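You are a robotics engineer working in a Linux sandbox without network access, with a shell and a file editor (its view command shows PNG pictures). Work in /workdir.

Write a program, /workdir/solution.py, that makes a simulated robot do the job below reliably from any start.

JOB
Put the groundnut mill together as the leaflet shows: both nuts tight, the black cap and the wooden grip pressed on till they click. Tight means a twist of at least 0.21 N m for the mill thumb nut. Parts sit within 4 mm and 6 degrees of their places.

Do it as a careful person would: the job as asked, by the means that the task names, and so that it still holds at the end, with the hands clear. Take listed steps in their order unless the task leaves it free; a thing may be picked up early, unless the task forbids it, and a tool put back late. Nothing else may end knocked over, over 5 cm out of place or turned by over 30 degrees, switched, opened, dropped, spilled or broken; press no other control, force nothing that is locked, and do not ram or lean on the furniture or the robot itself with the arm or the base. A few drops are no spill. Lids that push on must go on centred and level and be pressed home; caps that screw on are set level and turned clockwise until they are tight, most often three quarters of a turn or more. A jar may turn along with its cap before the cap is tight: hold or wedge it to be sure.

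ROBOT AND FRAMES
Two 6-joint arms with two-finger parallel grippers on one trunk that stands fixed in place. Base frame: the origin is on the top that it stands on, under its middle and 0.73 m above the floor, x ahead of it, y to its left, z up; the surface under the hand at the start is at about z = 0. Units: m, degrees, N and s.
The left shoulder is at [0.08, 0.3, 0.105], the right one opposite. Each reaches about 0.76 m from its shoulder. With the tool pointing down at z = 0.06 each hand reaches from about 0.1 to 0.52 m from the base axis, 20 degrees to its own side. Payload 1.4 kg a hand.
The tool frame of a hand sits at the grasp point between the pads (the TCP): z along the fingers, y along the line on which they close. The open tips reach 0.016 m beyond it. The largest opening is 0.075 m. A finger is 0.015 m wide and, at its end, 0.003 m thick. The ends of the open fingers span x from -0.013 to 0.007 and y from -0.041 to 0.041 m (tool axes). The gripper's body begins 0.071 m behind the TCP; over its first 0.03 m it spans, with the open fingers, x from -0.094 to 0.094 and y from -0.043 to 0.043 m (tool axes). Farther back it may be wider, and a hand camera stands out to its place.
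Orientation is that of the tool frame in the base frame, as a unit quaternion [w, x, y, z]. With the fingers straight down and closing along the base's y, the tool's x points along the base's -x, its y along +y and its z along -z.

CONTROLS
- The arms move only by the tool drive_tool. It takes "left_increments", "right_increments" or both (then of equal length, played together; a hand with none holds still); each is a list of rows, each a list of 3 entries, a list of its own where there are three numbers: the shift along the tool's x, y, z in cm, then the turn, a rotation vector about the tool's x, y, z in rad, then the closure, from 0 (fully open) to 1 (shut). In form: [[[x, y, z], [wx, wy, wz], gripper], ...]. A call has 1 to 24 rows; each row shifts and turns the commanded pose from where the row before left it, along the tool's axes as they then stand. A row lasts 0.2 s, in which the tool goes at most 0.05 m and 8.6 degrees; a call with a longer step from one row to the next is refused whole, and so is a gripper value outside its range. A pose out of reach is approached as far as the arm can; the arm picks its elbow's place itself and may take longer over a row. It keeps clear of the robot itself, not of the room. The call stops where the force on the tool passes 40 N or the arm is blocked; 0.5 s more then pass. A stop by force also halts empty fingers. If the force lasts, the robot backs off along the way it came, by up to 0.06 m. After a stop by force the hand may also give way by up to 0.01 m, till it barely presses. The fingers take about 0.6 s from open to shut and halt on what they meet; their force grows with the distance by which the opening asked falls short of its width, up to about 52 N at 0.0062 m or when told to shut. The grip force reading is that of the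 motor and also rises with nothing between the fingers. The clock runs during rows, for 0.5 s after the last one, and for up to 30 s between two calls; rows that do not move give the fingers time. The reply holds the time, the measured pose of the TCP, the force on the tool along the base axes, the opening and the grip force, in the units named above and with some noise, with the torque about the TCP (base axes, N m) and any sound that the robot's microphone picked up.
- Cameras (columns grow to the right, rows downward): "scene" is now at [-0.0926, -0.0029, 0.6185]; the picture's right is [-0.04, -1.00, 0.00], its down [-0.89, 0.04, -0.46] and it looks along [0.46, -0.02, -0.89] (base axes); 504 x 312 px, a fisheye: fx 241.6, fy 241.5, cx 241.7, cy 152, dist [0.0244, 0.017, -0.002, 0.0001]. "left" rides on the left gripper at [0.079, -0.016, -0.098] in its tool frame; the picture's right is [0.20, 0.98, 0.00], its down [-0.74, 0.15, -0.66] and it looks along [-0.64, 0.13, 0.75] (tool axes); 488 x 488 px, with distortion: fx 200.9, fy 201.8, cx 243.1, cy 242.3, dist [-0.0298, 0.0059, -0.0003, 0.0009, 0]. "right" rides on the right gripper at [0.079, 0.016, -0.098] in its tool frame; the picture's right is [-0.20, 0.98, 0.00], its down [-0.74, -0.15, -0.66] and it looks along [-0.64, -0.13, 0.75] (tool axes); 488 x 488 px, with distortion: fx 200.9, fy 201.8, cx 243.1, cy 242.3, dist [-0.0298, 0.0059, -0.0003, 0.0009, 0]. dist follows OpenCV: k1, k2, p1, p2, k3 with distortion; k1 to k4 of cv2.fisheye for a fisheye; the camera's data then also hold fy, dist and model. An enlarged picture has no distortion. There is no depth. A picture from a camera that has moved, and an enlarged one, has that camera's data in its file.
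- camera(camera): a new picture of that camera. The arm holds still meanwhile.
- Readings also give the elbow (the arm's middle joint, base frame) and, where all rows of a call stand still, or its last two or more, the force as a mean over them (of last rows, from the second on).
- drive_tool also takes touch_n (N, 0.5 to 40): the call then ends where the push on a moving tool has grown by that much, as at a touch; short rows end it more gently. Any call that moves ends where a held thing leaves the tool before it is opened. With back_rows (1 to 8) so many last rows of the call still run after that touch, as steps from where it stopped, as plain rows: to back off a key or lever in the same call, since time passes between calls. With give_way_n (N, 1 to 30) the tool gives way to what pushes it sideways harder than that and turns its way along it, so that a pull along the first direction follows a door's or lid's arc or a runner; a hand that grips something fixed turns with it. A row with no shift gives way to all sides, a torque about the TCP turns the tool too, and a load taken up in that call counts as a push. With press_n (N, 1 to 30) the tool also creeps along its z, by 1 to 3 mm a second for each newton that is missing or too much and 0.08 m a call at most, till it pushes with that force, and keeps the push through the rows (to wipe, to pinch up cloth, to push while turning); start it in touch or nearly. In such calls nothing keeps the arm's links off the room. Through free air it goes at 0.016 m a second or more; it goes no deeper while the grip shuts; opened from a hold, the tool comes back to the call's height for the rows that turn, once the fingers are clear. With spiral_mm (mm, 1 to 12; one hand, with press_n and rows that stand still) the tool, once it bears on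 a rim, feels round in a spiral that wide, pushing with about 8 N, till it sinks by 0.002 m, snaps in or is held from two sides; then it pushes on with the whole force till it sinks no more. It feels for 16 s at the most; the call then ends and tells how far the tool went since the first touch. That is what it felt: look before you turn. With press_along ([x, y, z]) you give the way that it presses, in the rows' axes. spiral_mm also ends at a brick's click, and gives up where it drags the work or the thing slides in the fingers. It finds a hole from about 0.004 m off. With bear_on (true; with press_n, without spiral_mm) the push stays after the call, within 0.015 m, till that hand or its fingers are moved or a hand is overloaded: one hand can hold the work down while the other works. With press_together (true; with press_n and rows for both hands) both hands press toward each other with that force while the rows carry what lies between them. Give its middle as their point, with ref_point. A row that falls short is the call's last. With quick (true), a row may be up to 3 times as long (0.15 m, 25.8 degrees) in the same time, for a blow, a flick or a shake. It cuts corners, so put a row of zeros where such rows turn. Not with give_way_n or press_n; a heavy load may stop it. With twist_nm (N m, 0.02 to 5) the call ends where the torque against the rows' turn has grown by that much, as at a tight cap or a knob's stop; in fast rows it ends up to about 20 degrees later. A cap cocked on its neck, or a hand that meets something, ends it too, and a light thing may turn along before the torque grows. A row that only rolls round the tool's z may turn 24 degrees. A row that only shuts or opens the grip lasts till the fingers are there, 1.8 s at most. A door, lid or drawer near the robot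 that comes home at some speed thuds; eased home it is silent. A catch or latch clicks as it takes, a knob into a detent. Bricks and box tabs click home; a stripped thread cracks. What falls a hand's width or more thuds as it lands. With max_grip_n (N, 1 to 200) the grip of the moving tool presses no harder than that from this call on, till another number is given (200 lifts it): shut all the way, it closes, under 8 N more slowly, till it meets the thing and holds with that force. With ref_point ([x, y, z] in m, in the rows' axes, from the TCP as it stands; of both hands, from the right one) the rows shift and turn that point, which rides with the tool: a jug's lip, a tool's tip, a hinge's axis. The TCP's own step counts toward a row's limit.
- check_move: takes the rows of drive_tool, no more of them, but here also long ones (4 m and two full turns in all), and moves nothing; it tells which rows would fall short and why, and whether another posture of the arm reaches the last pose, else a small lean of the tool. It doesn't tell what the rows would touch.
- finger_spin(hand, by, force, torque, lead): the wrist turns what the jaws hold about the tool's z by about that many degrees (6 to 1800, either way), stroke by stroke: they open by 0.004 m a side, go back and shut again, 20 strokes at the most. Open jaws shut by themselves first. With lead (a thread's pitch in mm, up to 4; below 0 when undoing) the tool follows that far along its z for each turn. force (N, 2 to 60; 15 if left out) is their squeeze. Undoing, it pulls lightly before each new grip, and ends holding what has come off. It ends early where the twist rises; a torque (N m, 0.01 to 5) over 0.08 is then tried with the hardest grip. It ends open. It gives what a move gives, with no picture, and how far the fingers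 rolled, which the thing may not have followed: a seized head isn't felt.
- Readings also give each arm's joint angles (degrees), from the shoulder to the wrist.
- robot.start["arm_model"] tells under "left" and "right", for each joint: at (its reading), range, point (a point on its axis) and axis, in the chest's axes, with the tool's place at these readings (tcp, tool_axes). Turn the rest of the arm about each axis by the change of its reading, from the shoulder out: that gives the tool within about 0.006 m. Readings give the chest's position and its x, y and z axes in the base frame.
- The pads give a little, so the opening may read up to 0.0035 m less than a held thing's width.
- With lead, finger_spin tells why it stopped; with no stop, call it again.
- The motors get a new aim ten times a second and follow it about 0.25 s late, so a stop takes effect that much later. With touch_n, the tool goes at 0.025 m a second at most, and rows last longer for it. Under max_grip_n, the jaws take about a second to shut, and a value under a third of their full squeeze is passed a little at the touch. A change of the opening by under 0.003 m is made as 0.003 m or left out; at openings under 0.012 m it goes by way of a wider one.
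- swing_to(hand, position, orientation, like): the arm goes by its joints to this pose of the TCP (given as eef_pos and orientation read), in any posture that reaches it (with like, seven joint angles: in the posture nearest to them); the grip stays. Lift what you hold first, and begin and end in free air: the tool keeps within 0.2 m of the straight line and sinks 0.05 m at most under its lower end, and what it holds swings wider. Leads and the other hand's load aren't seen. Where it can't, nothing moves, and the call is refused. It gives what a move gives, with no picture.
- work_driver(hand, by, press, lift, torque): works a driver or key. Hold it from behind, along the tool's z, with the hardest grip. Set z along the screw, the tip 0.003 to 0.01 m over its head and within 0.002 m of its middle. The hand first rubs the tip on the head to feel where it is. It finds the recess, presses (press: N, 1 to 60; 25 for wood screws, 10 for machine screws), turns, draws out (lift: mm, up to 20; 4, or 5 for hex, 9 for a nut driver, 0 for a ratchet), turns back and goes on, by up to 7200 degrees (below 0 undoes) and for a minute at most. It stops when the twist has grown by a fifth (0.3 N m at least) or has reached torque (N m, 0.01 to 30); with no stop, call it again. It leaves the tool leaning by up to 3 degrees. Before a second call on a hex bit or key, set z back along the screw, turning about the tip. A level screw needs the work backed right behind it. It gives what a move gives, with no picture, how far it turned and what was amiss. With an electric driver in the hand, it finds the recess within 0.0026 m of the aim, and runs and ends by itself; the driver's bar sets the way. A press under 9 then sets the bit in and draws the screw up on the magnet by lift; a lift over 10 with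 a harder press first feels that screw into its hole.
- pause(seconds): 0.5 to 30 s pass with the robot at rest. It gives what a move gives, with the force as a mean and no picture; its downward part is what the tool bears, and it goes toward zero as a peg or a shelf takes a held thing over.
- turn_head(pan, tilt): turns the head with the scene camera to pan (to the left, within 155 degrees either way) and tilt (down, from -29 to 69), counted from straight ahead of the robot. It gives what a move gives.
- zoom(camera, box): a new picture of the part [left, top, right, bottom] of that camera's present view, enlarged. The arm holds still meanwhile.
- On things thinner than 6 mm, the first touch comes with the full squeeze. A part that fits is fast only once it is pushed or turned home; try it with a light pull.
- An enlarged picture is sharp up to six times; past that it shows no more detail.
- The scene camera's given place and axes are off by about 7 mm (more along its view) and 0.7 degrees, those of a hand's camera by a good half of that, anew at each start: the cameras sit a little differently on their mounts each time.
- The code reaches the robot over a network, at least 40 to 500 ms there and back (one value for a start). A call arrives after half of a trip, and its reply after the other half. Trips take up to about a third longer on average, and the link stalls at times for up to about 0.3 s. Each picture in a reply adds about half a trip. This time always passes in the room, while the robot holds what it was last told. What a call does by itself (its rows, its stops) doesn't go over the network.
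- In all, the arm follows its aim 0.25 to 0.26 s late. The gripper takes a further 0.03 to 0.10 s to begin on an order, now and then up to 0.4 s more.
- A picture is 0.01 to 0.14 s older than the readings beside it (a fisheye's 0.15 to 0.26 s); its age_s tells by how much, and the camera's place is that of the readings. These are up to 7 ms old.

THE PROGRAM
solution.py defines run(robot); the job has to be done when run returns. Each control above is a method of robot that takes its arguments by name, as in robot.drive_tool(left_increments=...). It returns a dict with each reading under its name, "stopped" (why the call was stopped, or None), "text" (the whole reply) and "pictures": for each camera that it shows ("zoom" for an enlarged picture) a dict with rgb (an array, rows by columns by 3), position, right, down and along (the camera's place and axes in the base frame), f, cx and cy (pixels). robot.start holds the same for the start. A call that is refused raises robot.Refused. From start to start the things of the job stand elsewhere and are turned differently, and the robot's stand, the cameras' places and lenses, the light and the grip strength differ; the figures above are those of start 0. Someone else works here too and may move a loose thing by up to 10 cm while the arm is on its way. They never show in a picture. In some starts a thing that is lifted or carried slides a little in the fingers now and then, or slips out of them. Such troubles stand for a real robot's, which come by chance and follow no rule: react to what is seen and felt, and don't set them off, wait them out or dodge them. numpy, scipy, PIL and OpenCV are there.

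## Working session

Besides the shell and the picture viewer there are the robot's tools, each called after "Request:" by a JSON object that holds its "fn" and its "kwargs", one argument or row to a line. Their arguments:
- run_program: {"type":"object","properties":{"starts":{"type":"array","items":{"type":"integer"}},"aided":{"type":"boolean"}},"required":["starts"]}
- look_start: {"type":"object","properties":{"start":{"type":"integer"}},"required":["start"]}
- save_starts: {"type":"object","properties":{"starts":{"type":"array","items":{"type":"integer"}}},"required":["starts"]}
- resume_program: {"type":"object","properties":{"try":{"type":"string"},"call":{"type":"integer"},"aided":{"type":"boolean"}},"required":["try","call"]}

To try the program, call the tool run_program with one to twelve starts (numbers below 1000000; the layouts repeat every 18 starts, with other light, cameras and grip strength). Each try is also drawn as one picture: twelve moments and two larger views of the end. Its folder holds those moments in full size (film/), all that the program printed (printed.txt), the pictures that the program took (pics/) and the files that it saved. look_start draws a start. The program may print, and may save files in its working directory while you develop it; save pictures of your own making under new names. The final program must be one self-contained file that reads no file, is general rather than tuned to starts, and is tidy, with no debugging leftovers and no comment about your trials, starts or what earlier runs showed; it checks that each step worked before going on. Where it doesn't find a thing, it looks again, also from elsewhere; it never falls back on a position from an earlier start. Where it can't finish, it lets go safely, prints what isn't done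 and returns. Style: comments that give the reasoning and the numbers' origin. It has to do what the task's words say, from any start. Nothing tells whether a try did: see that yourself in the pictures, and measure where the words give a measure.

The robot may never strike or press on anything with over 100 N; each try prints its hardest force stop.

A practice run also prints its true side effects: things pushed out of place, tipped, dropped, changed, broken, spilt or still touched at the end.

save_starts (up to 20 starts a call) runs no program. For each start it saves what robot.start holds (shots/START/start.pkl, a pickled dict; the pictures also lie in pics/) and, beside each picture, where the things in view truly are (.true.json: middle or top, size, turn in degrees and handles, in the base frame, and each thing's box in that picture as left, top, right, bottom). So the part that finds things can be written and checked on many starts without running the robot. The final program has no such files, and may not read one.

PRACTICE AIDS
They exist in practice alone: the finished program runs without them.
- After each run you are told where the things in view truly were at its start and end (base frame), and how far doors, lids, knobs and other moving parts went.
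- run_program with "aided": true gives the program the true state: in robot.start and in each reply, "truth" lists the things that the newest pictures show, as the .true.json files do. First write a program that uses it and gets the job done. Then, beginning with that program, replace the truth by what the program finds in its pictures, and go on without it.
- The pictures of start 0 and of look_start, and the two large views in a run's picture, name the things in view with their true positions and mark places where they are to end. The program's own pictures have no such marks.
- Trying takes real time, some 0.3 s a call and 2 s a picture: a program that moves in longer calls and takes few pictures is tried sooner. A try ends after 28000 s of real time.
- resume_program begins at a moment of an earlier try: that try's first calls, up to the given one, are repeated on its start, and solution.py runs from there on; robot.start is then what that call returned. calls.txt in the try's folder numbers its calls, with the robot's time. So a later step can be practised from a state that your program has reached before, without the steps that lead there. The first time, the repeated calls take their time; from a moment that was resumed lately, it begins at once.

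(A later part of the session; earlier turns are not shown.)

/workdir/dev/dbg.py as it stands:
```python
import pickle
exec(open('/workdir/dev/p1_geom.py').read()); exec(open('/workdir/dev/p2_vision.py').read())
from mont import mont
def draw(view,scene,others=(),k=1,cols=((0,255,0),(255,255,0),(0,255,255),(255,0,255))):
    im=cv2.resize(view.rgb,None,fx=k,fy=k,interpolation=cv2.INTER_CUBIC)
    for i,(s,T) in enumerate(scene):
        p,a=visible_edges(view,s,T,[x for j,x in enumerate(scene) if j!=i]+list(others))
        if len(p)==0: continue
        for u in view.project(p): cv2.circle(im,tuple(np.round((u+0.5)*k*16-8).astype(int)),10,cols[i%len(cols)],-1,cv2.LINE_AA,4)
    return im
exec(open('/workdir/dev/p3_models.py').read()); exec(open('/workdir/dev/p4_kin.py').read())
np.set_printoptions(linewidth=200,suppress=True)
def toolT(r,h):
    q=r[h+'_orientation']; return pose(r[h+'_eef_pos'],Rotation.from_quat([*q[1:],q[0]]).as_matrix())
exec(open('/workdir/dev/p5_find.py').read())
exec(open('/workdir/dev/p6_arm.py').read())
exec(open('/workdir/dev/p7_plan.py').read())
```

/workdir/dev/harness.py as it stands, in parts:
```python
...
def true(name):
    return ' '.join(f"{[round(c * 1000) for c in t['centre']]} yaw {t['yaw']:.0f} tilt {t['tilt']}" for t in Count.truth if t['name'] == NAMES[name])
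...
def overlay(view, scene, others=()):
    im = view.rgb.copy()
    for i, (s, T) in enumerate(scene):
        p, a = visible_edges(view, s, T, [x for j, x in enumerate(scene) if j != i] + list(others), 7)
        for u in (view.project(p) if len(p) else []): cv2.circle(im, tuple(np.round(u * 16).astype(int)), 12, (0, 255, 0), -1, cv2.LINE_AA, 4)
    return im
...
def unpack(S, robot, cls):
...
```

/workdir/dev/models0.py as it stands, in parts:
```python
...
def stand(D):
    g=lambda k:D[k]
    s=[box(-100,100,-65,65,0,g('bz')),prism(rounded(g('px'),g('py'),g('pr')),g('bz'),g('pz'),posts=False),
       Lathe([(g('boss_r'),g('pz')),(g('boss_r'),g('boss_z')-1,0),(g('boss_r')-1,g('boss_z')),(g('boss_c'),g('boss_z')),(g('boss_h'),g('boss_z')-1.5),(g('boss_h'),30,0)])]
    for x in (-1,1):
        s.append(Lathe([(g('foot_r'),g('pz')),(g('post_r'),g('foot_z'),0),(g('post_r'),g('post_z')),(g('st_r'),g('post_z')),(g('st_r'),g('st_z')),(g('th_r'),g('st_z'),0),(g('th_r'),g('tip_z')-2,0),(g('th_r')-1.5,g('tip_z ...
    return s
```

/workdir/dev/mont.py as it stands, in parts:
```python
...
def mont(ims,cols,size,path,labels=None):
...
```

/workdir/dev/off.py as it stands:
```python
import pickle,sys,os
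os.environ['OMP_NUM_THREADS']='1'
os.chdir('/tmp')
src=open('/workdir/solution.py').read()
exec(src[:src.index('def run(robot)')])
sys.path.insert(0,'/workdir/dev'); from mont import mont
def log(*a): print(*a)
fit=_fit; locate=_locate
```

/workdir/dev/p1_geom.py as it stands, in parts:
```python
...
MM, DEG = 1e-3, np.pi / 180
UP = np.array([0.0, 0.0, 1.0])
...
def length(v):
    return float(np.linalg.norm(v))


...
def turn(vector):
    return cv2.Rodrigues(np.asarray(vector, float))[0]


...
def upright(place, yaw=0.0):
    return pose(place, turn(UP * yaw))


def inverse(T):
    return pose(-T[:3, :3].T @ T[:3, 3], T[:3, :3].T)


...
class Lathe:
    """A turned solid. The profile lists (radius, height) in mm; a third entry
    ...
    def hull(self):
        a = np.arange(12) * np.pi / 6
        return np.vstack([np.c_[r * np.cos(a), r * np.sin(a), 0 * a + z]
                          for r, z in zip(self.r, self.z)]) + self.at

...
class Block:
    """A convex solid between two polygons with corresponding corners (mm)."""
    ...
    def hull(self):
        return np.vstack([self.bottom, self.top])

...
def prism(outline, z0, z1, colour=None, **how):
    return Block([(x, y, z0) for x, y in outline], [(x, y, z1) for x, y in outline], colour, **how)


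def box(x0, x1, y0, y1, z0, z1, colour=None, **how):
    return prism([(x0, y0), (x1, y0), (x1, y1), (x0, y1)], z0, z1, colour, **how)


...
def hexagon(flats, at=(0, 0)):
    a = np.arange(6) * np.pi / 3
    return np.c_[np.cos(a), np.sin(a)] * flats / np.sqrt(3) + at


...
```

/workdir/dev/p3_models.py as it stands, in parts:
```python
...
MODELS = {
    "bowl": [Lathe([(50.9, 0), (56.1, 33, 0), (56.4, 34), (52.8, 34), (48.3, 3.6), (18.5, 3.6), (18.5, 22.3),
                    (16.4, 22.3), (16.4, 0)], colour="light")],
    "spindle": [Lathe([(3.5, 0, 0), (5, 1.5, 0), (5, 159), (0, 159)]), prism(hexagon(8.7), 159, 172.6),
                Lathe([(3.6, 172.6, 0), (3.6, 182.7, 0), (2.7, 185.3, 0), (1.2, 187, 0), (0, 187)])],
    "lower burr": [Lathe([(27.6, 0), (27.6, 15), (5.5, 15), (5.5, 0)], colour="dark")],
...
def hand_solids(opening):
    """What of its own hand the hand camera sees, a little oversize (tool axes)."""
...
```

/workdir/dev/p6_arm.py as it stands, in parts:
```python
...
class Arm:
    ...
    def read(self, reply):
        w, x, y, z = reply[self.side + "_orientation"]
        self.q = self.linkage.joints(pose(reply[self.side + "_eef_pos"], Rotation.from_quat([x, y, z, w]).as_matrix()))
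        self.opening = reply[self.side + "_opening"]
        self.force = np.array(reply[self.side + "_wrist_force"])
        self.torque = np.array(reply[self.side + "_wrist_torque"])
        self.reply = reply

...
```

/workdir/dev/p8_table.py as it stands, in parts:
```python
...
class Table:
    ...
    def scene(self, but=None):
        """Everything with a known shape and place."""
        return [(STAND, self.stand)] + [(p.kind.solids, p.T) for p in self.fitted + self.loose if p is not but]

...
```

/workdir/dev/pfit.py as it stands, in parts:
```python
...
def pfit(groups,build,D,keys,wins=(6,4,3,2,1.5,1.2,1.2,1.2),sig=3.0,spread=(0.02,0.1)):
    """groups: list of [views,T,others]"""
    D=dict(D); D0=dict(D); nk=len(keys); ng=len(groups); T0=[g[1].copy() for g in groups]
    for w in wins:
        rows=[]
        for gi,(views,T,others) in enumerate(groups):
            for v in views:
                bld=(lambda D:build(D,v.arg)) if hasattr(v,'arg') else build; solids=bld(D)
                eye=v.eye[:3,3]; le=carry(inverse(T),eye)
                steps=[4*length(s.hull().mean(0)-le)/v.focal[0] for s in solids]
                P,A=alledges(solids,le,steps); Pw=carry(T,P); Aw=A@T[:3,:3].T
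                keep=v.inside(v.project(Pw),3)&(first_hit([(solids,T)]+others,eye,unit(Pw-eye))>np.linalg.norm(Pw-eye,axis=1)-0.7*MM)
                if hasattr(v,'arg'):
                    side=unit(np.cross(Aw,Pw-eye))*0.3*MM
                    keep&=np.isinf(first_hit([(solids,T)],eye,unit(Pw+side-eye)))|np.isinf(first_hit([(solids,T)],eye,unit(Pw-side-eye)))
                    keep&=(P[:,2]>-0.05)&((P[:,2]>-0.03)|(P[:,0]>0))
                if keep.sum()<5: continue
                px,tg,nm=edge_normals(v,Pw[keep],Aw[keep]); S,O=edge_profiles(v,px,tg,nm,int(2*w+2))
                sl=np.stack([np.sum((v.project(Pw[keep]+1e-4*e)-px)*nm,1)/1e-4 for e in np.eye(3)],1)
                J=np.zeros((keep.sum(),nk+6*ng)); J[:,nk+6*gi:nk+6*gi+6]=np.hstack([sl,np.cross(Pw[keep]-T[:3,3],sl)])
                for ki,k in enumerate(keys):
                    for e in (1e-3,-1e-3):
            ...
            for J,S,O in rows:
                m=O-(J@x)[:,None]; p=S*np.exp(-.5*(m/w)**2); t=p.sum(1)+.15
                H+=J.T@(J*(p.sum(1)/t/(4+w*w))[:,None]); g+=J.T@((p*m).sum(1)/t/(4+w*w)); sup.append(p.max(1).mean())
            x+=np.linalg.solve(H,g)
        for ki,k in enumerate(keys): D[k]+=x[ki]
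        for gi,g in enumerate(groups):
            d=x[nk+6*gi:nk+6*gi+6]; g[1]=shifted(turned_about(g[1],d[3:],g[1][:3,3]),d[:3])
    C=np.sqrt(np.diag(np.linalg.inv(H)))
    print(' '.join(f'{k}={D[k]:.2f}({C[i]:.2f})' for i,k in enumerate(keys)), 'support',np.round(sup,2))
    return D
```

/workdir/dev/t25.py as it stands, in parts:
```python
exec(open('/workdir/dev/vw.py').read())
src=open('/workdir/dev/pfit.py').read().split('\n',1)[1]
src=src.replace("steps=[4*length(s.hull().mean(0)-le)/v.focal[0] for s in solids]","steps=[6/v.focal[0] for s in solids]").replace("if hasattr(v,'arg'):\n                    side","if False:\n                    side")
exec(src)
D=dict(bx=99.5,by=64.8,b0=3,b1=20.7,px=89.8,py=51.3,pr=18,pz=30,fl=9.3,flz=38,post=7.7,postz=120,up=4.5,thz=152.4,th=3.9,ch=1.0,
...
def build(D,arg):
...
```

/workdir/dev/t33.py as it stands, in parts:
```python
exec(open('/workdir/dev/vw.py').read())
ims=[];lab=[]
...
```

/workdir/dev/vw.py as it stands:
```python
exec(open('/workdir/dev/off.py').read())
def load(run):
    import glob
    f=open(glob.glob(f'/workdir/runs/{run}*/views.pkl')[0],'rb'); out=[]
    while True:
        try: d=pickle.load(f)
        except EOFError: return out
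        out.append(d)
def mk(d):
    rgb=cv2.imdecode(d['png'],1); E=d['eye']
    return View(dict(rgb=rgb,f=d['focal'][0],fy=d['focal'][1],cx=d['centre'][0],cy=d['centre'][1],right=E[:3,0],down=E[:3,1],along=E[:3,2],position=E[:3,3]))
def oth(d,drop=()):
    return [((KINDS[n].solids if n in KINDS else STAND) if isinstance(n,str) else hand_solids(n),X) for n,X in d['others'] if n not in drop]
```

View /tmp/m.png

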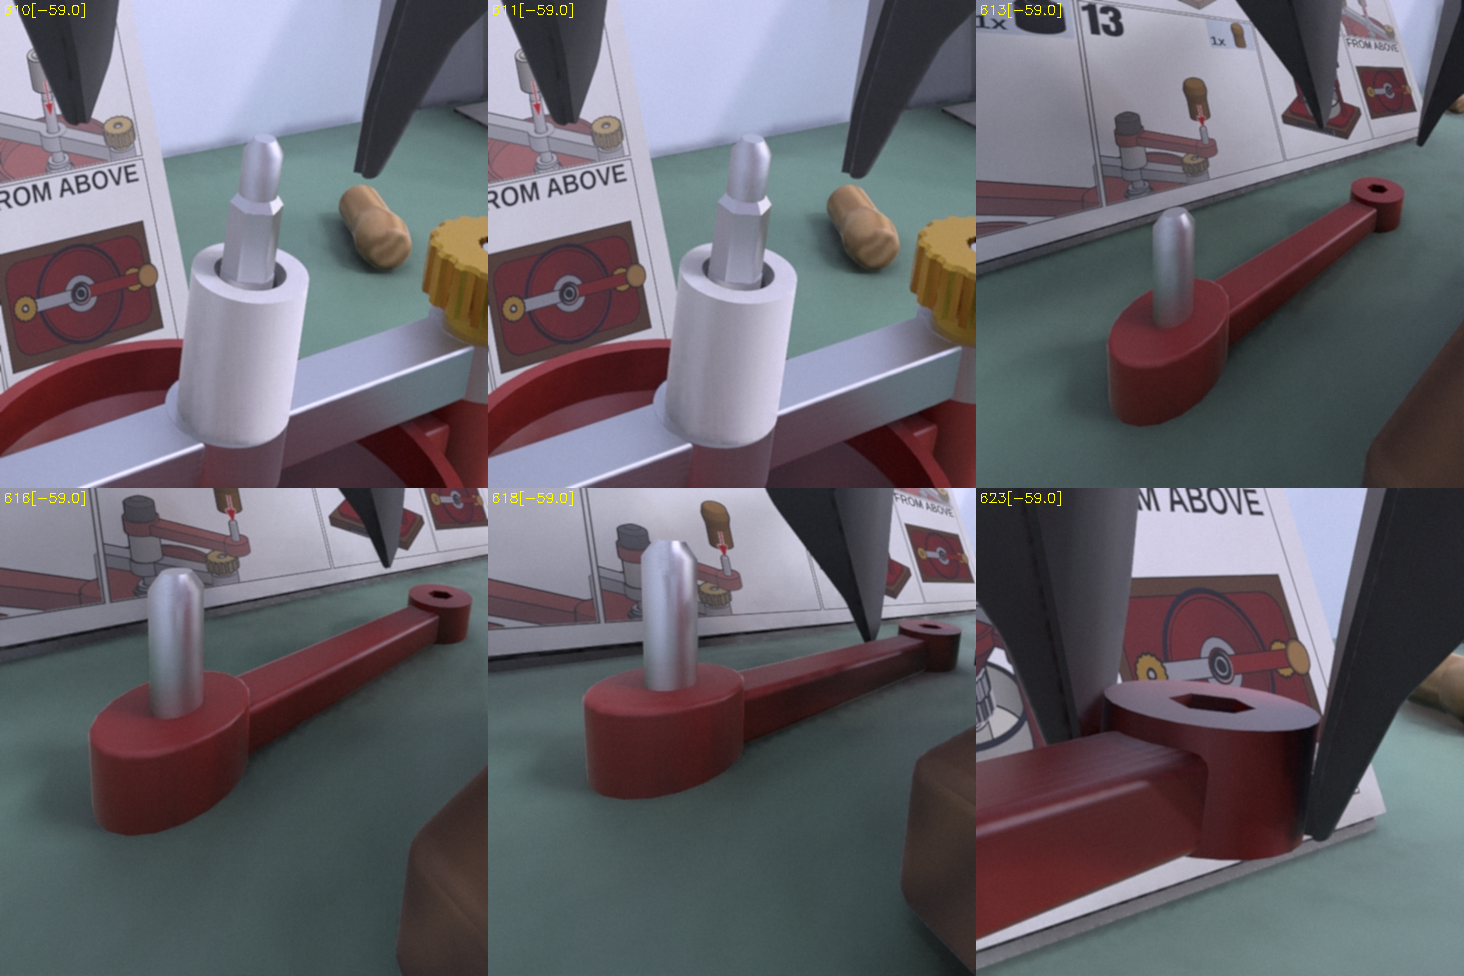

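```bash
cd /workdir/dev; cat > pf.py <<'E'
exec(open('/workdir/dev/vw.py').read())
src=open('/workdir/dev/pfit.py').read().split('\n',1)[1]
src=src.replace("steps=[4*length(s.hull().mean(0)-le)/v.focal[0] for s in solids]","steps=[5/v.focal[0] for s in solids]").replace("if hasattr(v,'arg'):\n                    side","if False:\n                    side").replace("'support',np.round(sup,2)","'support %.2f'%np.mean(sup)")
exec(src)
def views(runs,name,whos=('sight',),least=0.4):
    return [[[mk(d)],d['T'].copy(),oth(d)] for r in runs for d in load(r) if d['name']==name and d['who'] in whos and d['sup']>least]
def rot(P,a): return np.array(P)@turn(UP*a*DEG)[:2,:2].T
def show(G,build,D): return [overlay(g[0][0],[(build(D),g[1])],g[2])[::-1,::-1].copy() for g in G]
E
cat > t34.py <<'E'
exec(open('/workdir/dev/pf.py').read())
ims=[]
R=('026_start0','026_start1','027')
def go(name,D,build,fixed=(),G=None,k=-1):
    G=G or views(R,name); print(name,len(G))
    D=pfit(G,build,D,[k for k in D if k not in fixed],wins=(4,3,2,1.5,1.2,1.2),sig=1.5,spread=(0.004,0.03)); ims.extend(show([G[k]],build,D)); return G
def crank(D):
    g=type('o',(),D)
    return [Lathe([(g.hr,0),(g.hr,g.h),(5.6,g.h,0),(5.6,0,0)]),prism(rot(hexagon(g.fl),g.a*5),g.h-0.01,g.h+0.01,posts=False),box(10,82,-g.w,g.w,g.z0,g.z1),Lathe([(0,0),(g.br,0),(g.br,g.bh),(0,g.bh)],(g.L,0)),Lathe([(g.p,g.bh),(g.p,g.pz,0),(g.pt,g.ph),(0,g.ph)],(g.L,0))]
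G=views(R,'crank'); d=[d for d in load('027') if d['who']=='socket'][0]; G.append([[mk(d)],d['T'].copy(),[(hand_solids(0.023),d['eye']@inverse(d['arm'][3]))]])
for a in (0,6):
    go('crank',dict(hr=12,h=15,fl=9.5,a=a,w=6.7,z0=1.5,z1=11.5,br=11.4,bh=15,L=92,p=3.8,pz=38,pt=2.3,ph=41),crank,('L',),[[g[0],g[1].copy(),g[2]] for g in G])
def sp(D):
    g=type('o',(),D); h=lambda f,z:[(x,y,z) for x,y in rot(hexagon(f),g.a*5)]
    return [Block(h(g.f,155),h(g.f,g.z1)),Block(h(g.f,g.z1),h(g.f2,g.z2)),Lathe([(g.r,g.z2,0),(g.r,g.z3,0),(g.r2,g.z4),(0,g.z4)])]
d=[d for d in load('027') if d['who']=='hex'][0]; J=unpack(pickle.load(open('/workdir/runs/027_start0/state_10.pkl','rb')),None,Assembler)
T=upright(J.stand[:3,3]+30*MM*UP,-59*DEG)
for a in (0,3,6,9):
    go('spindle',dict(f=8.7,f2=7,z1=172,z2=174,r=3.6,z3=183,r2=2,z4=187,a=a),sp,('z4',),[[[mk(d)],T.copy(),J.scene(but=J.fitted[1])]])
mont(ims,3,488,'/tmp/m.png',['']*9)
E
python t34.py
```

```text
crank 4
hr=12.73(0.11) h=14.35(0.12) fl=8.39(0.18) a=0.04(0.65) w=6.75(0.07) z0=0.82(0.09) z1=10.74(0.11) br=11.94(0.08) bh=14.72(0.13) p=3.98(0.04) pz=38.59(0.43) pt=2.25(0.15) ph=41.51(0.27) support 0.72
crank 4
hr=12.69(0.11) h=14.37(0.12) fl=7.89(0.21) a=5.05(0.79) w=6.72(0.06) z0=0.78(0.08) z1=10.73(0.11) br=11.94(0.08) bh=14.72(0.13) p=3.98(0.04) pz=38.60(0.43) pt=2.24(0.15) ph=41.52(0.26) support 0.69
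spindle 1
f=8.65(0.25) f2=8.74(0.39) z1=172.65(0.42) z2=174.95(0.34) r=3.50(0.16) z3=182.49(0.79) r2=0.17(0.24) a=0.01(0.44) support 0.39
spindle 1
f=8.67(0.25) f2=8.73(0.39) z1=172.65(0.42) z2=174.94(0.34) r=3.53(0.16) z3=182.50(0.80) r2=0.18(0.24) a=0.28(0.44) support 0.39
spindle 1
f=8.16(0.25) f2=7.37(0.35) z1=172.36(0.44) z2=174.31(0.36) r=2.78(0.14) z3=184.97(0.57) r2=0.29(0.27) a=4.38(0.44) support 0.31
spindle 1
f=9.70(0.27) f2=6.41(0.71) z1=173.28(0.40) z2=174.20(0.41) r=3.51(0.16) z3=182.43(0.64) r2=0.19(0.23) a=4.55(0.43) support 0.32
```

View /tmp/m.png

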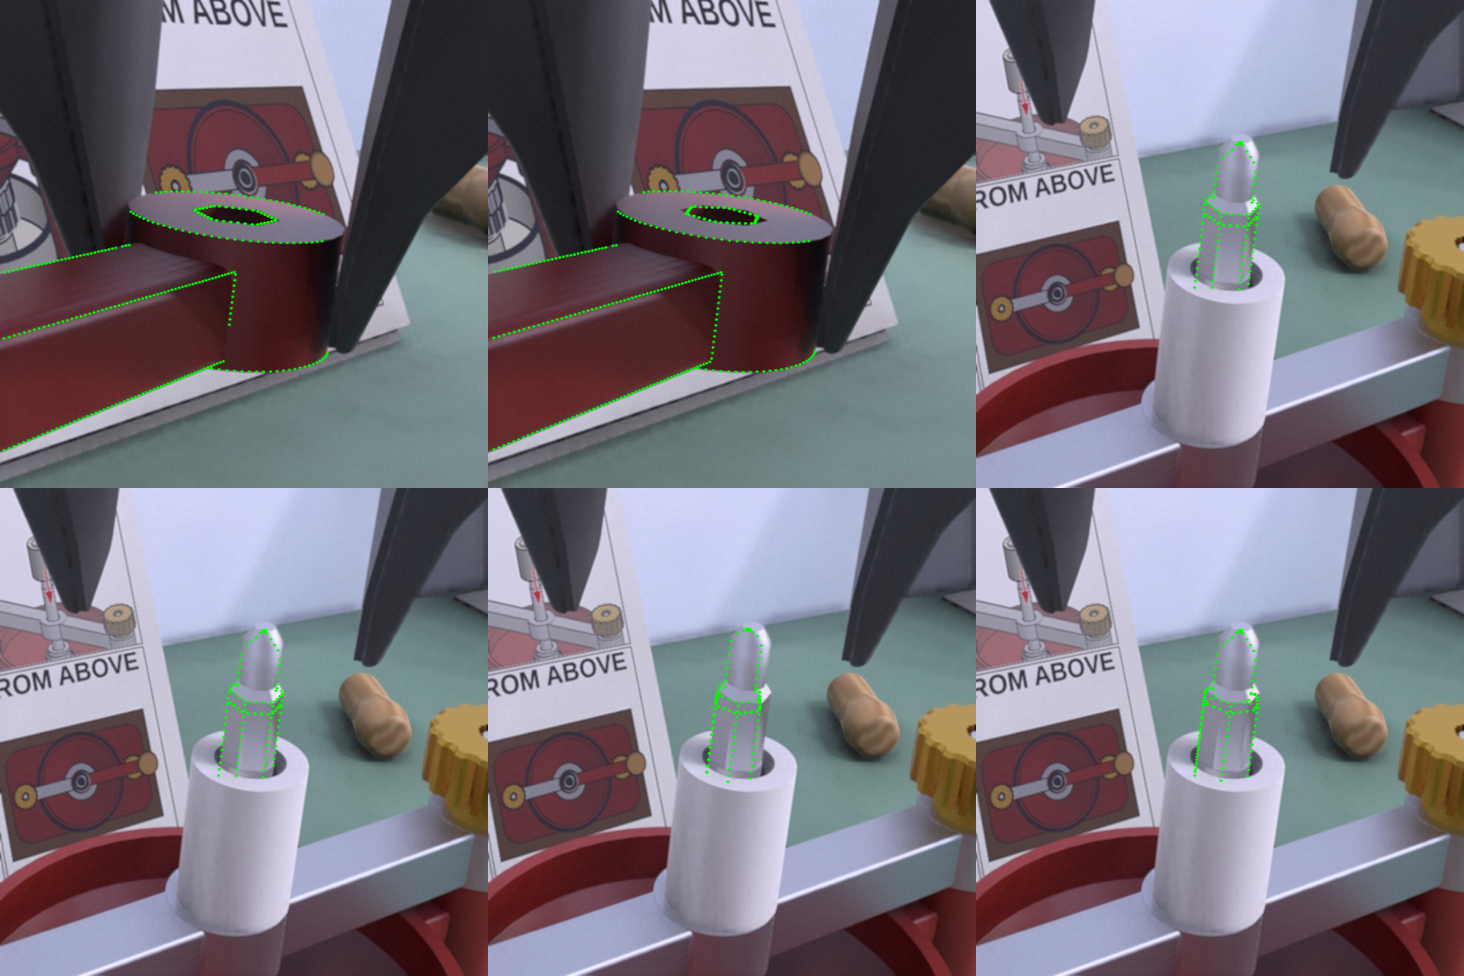

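```bash
cd /workdir/dev; python - <<'E'
import json,glob,numpy as np
S={}
for f in glob.glob('/workdir/shots/*/pics/*.true.json'):
    t=json.load(open(f)); t=t['things'] if isinstance(t,dict) else t
    for x in t:
        if 'size' in x: S.setdefault(x['name'],set()).add(tuple(x['size']))
for k,v in S.items():
    if any(w in k for w in('mill','burr','crank','spindle','collar','worm','bridge','bowl')): print(k,sorted(v)[:3])
E
cat > t34.py <<'E'
exec(open('/workdir/dev/pf.py').read())
ims=[]
R=('026_start0','026_start1','027')
def go(name,D,build,fixed=(),G=None,k=-1):
    G=G or views(R,name); print(name,len(G))
    D=pfit(G,build,D,[k for k in D if k not in fixed],wins=(4,3,2,1.5,1.2,1.2),sig=1.5,spread=(0.002,0.01)); ims.extend(show([G[k]],build,D)); return G
def sp(D):
    g=type('o',(),D); h=lambda f,z:[(x,y,z) for x,y in rot(hexagon(f),g.a*5)]
    return [Block(h(g.f,160),h(g.f,g.z1)),Block(h(g.f,g.z1),h(g.f2,g.z2)),Lathe([(g.r,g.z2,0),(g.r,g.z3,0),(g.r2,g.z4),(0,g.z4)])]
d=[d for d in load('027') if d['who']=='hex'][0]; J=unpack(pickle.load(open('/workdir/runs/027_start0/state_10.pkl','rb')),None,Assembler)
T=upright(J.stand[:3,3]+30*MM*UP,-59*DEG)
go('spindle',dict(f=8.4,f2=6.8,z1=175,z2=176.8,r=3.5,z3=184,r2=2,z4=188,a=0),sp,('z4',),[[[mk(d)],T.copy(),J.scene(but=J.fitted[1])]])
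L=lambda f:(lambda D:f(type('o',(),D)))
go('collar',dict(r=11,h=30,b=6.8),L(lambda g:[Lathe([(g.r,0),(g.r,g.h),(g.b,g.h),(5.4,28.6,0),(5.4,0,0)])]),('r',))
go('nut',dict(r=14.8,h=19,b=4.1,z=6,hub=8.5,c=0.7),L(lambda g:[Lathe([(0,0),(g.hub,0),(g.hub,g.z,0),(g.r,g.z),(g.r,g.h-g.c,0),(g.r-g.c,g.h),(g.b,g.h),(g.b,1,0)])]),('h',),views(R,'nut',('sight','see_hold'),0.35),0)
go('worm',dict(r=9.5,h=34,b=5.6),L(lambda g:[Lathe([(0,0),(g.r,0),(g.r,g.h),(g.b,g.h),(g.b,0,0)]),MODELS['worm'][1]]),('h',))
go('lower burr',dict(r=27.8,h=15,b=5.5),L(lambda g:[Lathe([(g.r,0),(g.r,g.h),(g.b,g.h),(g.b,0)])]),('h',))
go('upper burr',dict(r=27.8,h=14.8,hub=12.6,z=19.5,c=11.1,H=21,b=5.5),L(lambda g:[Lathe([(g.r,0),(g.r,g.h),(g.hub,g.h),(g.hub,g.z),(g.c,g.H),(g.b,g.H),(g.b,0)])]),('H',))
mont(ims,3,488,'/tmp/m.png',['']*9)
E
python t34.py
```

```text
paste bowl [(0.112, 0.109, 0.034)]
mill spindle [(0.01, 0.01, 0.187)]
lower burr [(0.056, 0.056, 0.015)]
upper burr [(0.056, 0.056, 0.021)]
feed worm [(0.025, 0.025, 0.034)]
mill hopper [(0.166, 0.106, 0.052)]
bridge bar [(0.168, 0.024, 0.014)]
spacer collar [(0.022, 0.022, 0.03)]
mill crank [(0.118, 0.024, 0.041)]
mill thumb nut [(0.03, 0.03, 0.019)]
spindle cap [(0.022, 0.022, 0.02)]
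crank grip [(0.029, 0.029, 0.056)]
spindle holder [(0.08, 0.07, 0.045)]
mill stand [(0.2, 0.13, 0.178)]
spindle 1
f=8.60(0.16) f2=6.50(0.44) z1=175.22(0.17) z2=177.08(0.25) r=3.53(0.12) z3=185.29(0.61) r2=1.96(0.20) a=0.07(0.30) support 0.56
collar 3
h=29.98(0.07) b=6.75(0.06) support 0.79
nut 21
r=14.75(0.04) b=4.00(0.03) z=5.95(0.04) hub=8.67(0.06) c=0.75(0.03) support 0.57
worm 1
r=9.45(0.11) b=5.50(0.09) support 0.70
lower burr 6
r=27.91(0.06) b=5.43(0.04) support 0.62
upper burr 6
r=27.90(0.05) h=14.96(0.02) hub=12.93(0.03) z=18.94(0.04) c=10.97(0.04) b=5.48(0.04) support 0.57
```

View /tmp/m.png

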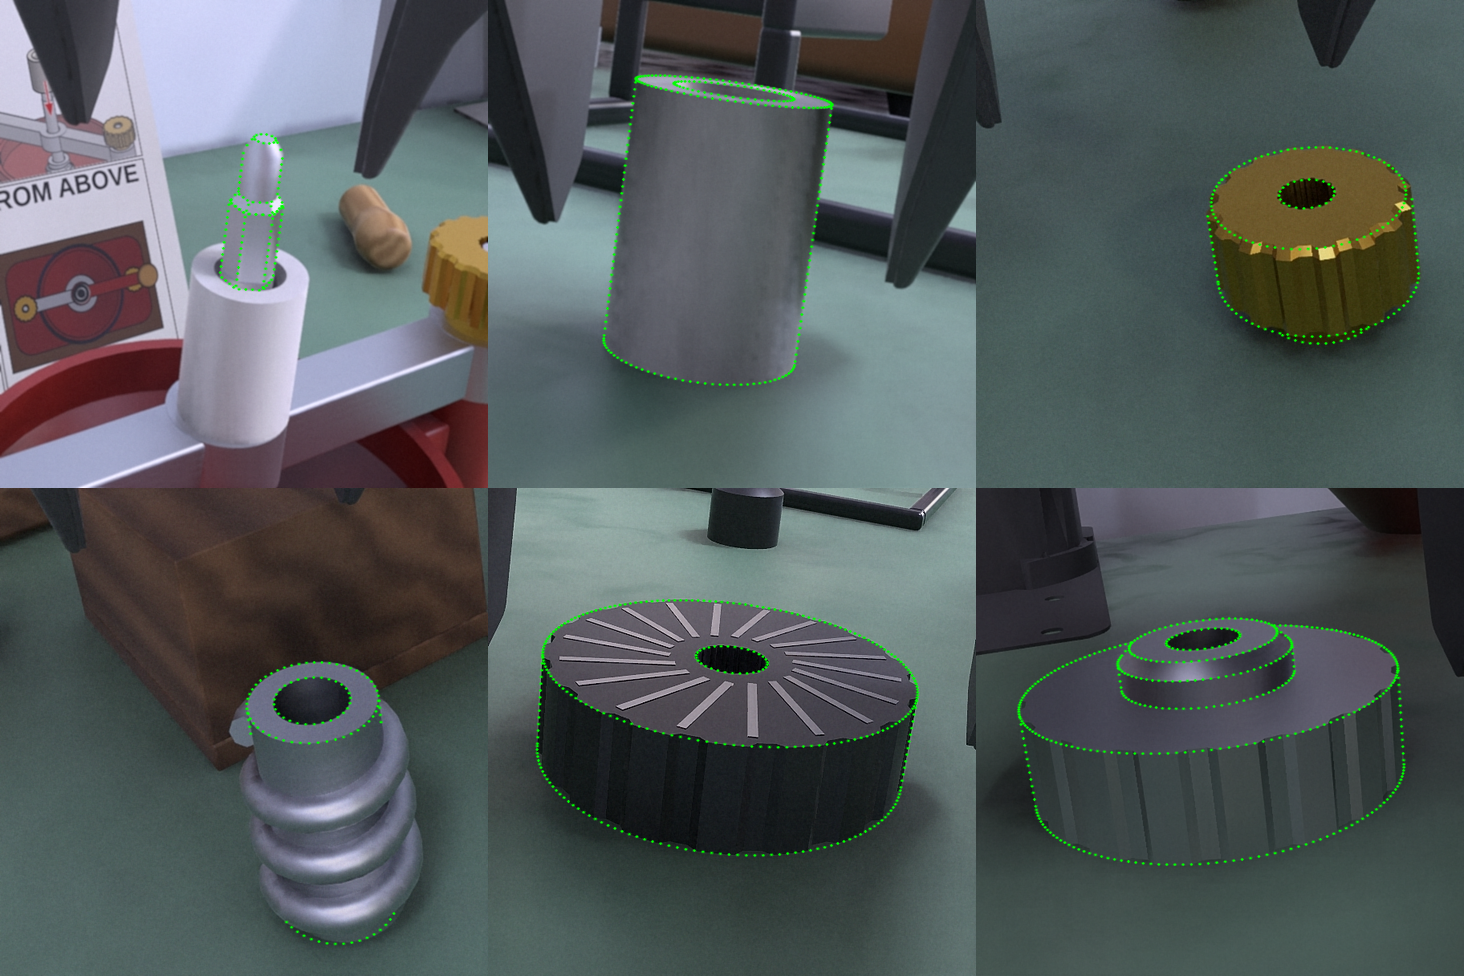

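```bash
cd /workdir/dev; cat > t35.py <<'E'
exec(open('/workdir/dev/pf.py').read())
R=('026_start0','026_start1','027')
def crank(D):
    g=type('o',(),D)
    return [Lathe([(g.hr,0),(g.hr,g.h),(5.6,g.h,0),(5.6,0,0)]),prism(hexagon(g.fl),g.h-0.01,g.h+0.01,posts=False),box(10,83,-g.w,g.w,g.z0,g.z1),Lathe([(0,0),(g.br,0),(g.br,g.bh),(0,g.bh)],(g.L,0)),Lathe([(g.p,g.bh),(g.p,g.pz,0),(g.pt,g.ph),(0,g.ph)],(g.L,0))]
G=views(R,'crank'); d=[d for d in load('027') if d['who']=='socket'][0]; G.append([[mk(d)],d['T'].copy(),[(hand_solids(0.023),d['eye']@inverse(d['arm'][3]))]])
D=dict(hr=12.5,h=14.5,fl=8.5,w=6.7,z0=1,z1=11,br=12,bh=15,L=93,p=4,pz=38,pt=2.3,ph=41)
for fixed in (('ph',),('ph','br')):
    pfit([[g[0],g[1].copy(),g[2]] for g in G],crank,D,[k for k in D if k not in fixed],wins=(4,3,2,1.5,1.2,1.2),sig=2,spread=(0.004,0.03))
for d in load('027'):
    if d['n']==613: print([t for t in d['truth'] if 'crank' in t['name']])
E
python t35.py
```

```text
hr=12.82(0.11) h=14.23(0.10) fl=8.40(0.18) w=6.76(0.06) z0=0.76(0.09) z1=10.61(0.09) br=11.87(0.06) bh=14.50(0.08) L=92.93(0.15) p=3.97(0.04) pz=38.21(0.38) pt=2.27(0.15) support 0.71
hr=12.87(0.11) h=14.27(0.10) fl=8.43(0.18) w=6.79(0.06) z0=0.74(0.09) z1=10.61(0.09) bh=14.48(0.08) L=92.97(0.15) p=3.99(0.04) pz=38.32(0.38) pt=2.31(0.15) support 0.71
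[{'name': 'mill crank', 'centre': [0.477, 0.083, 0.021], 'size': [0.118, 0.024, 0.041], 'yaw': 99.0, 'tilt': 0, 'foot_top_z': [0.0, 0.041]}, {'name': 'crank grip', 'centre': [0.603, -0.266, 0.014], 'size': [0.029, 0.029, 0.056], 'yaw': -25.0, 'tilt': 87, 'foot_top_z': [-0.002, 0.029]}]
```

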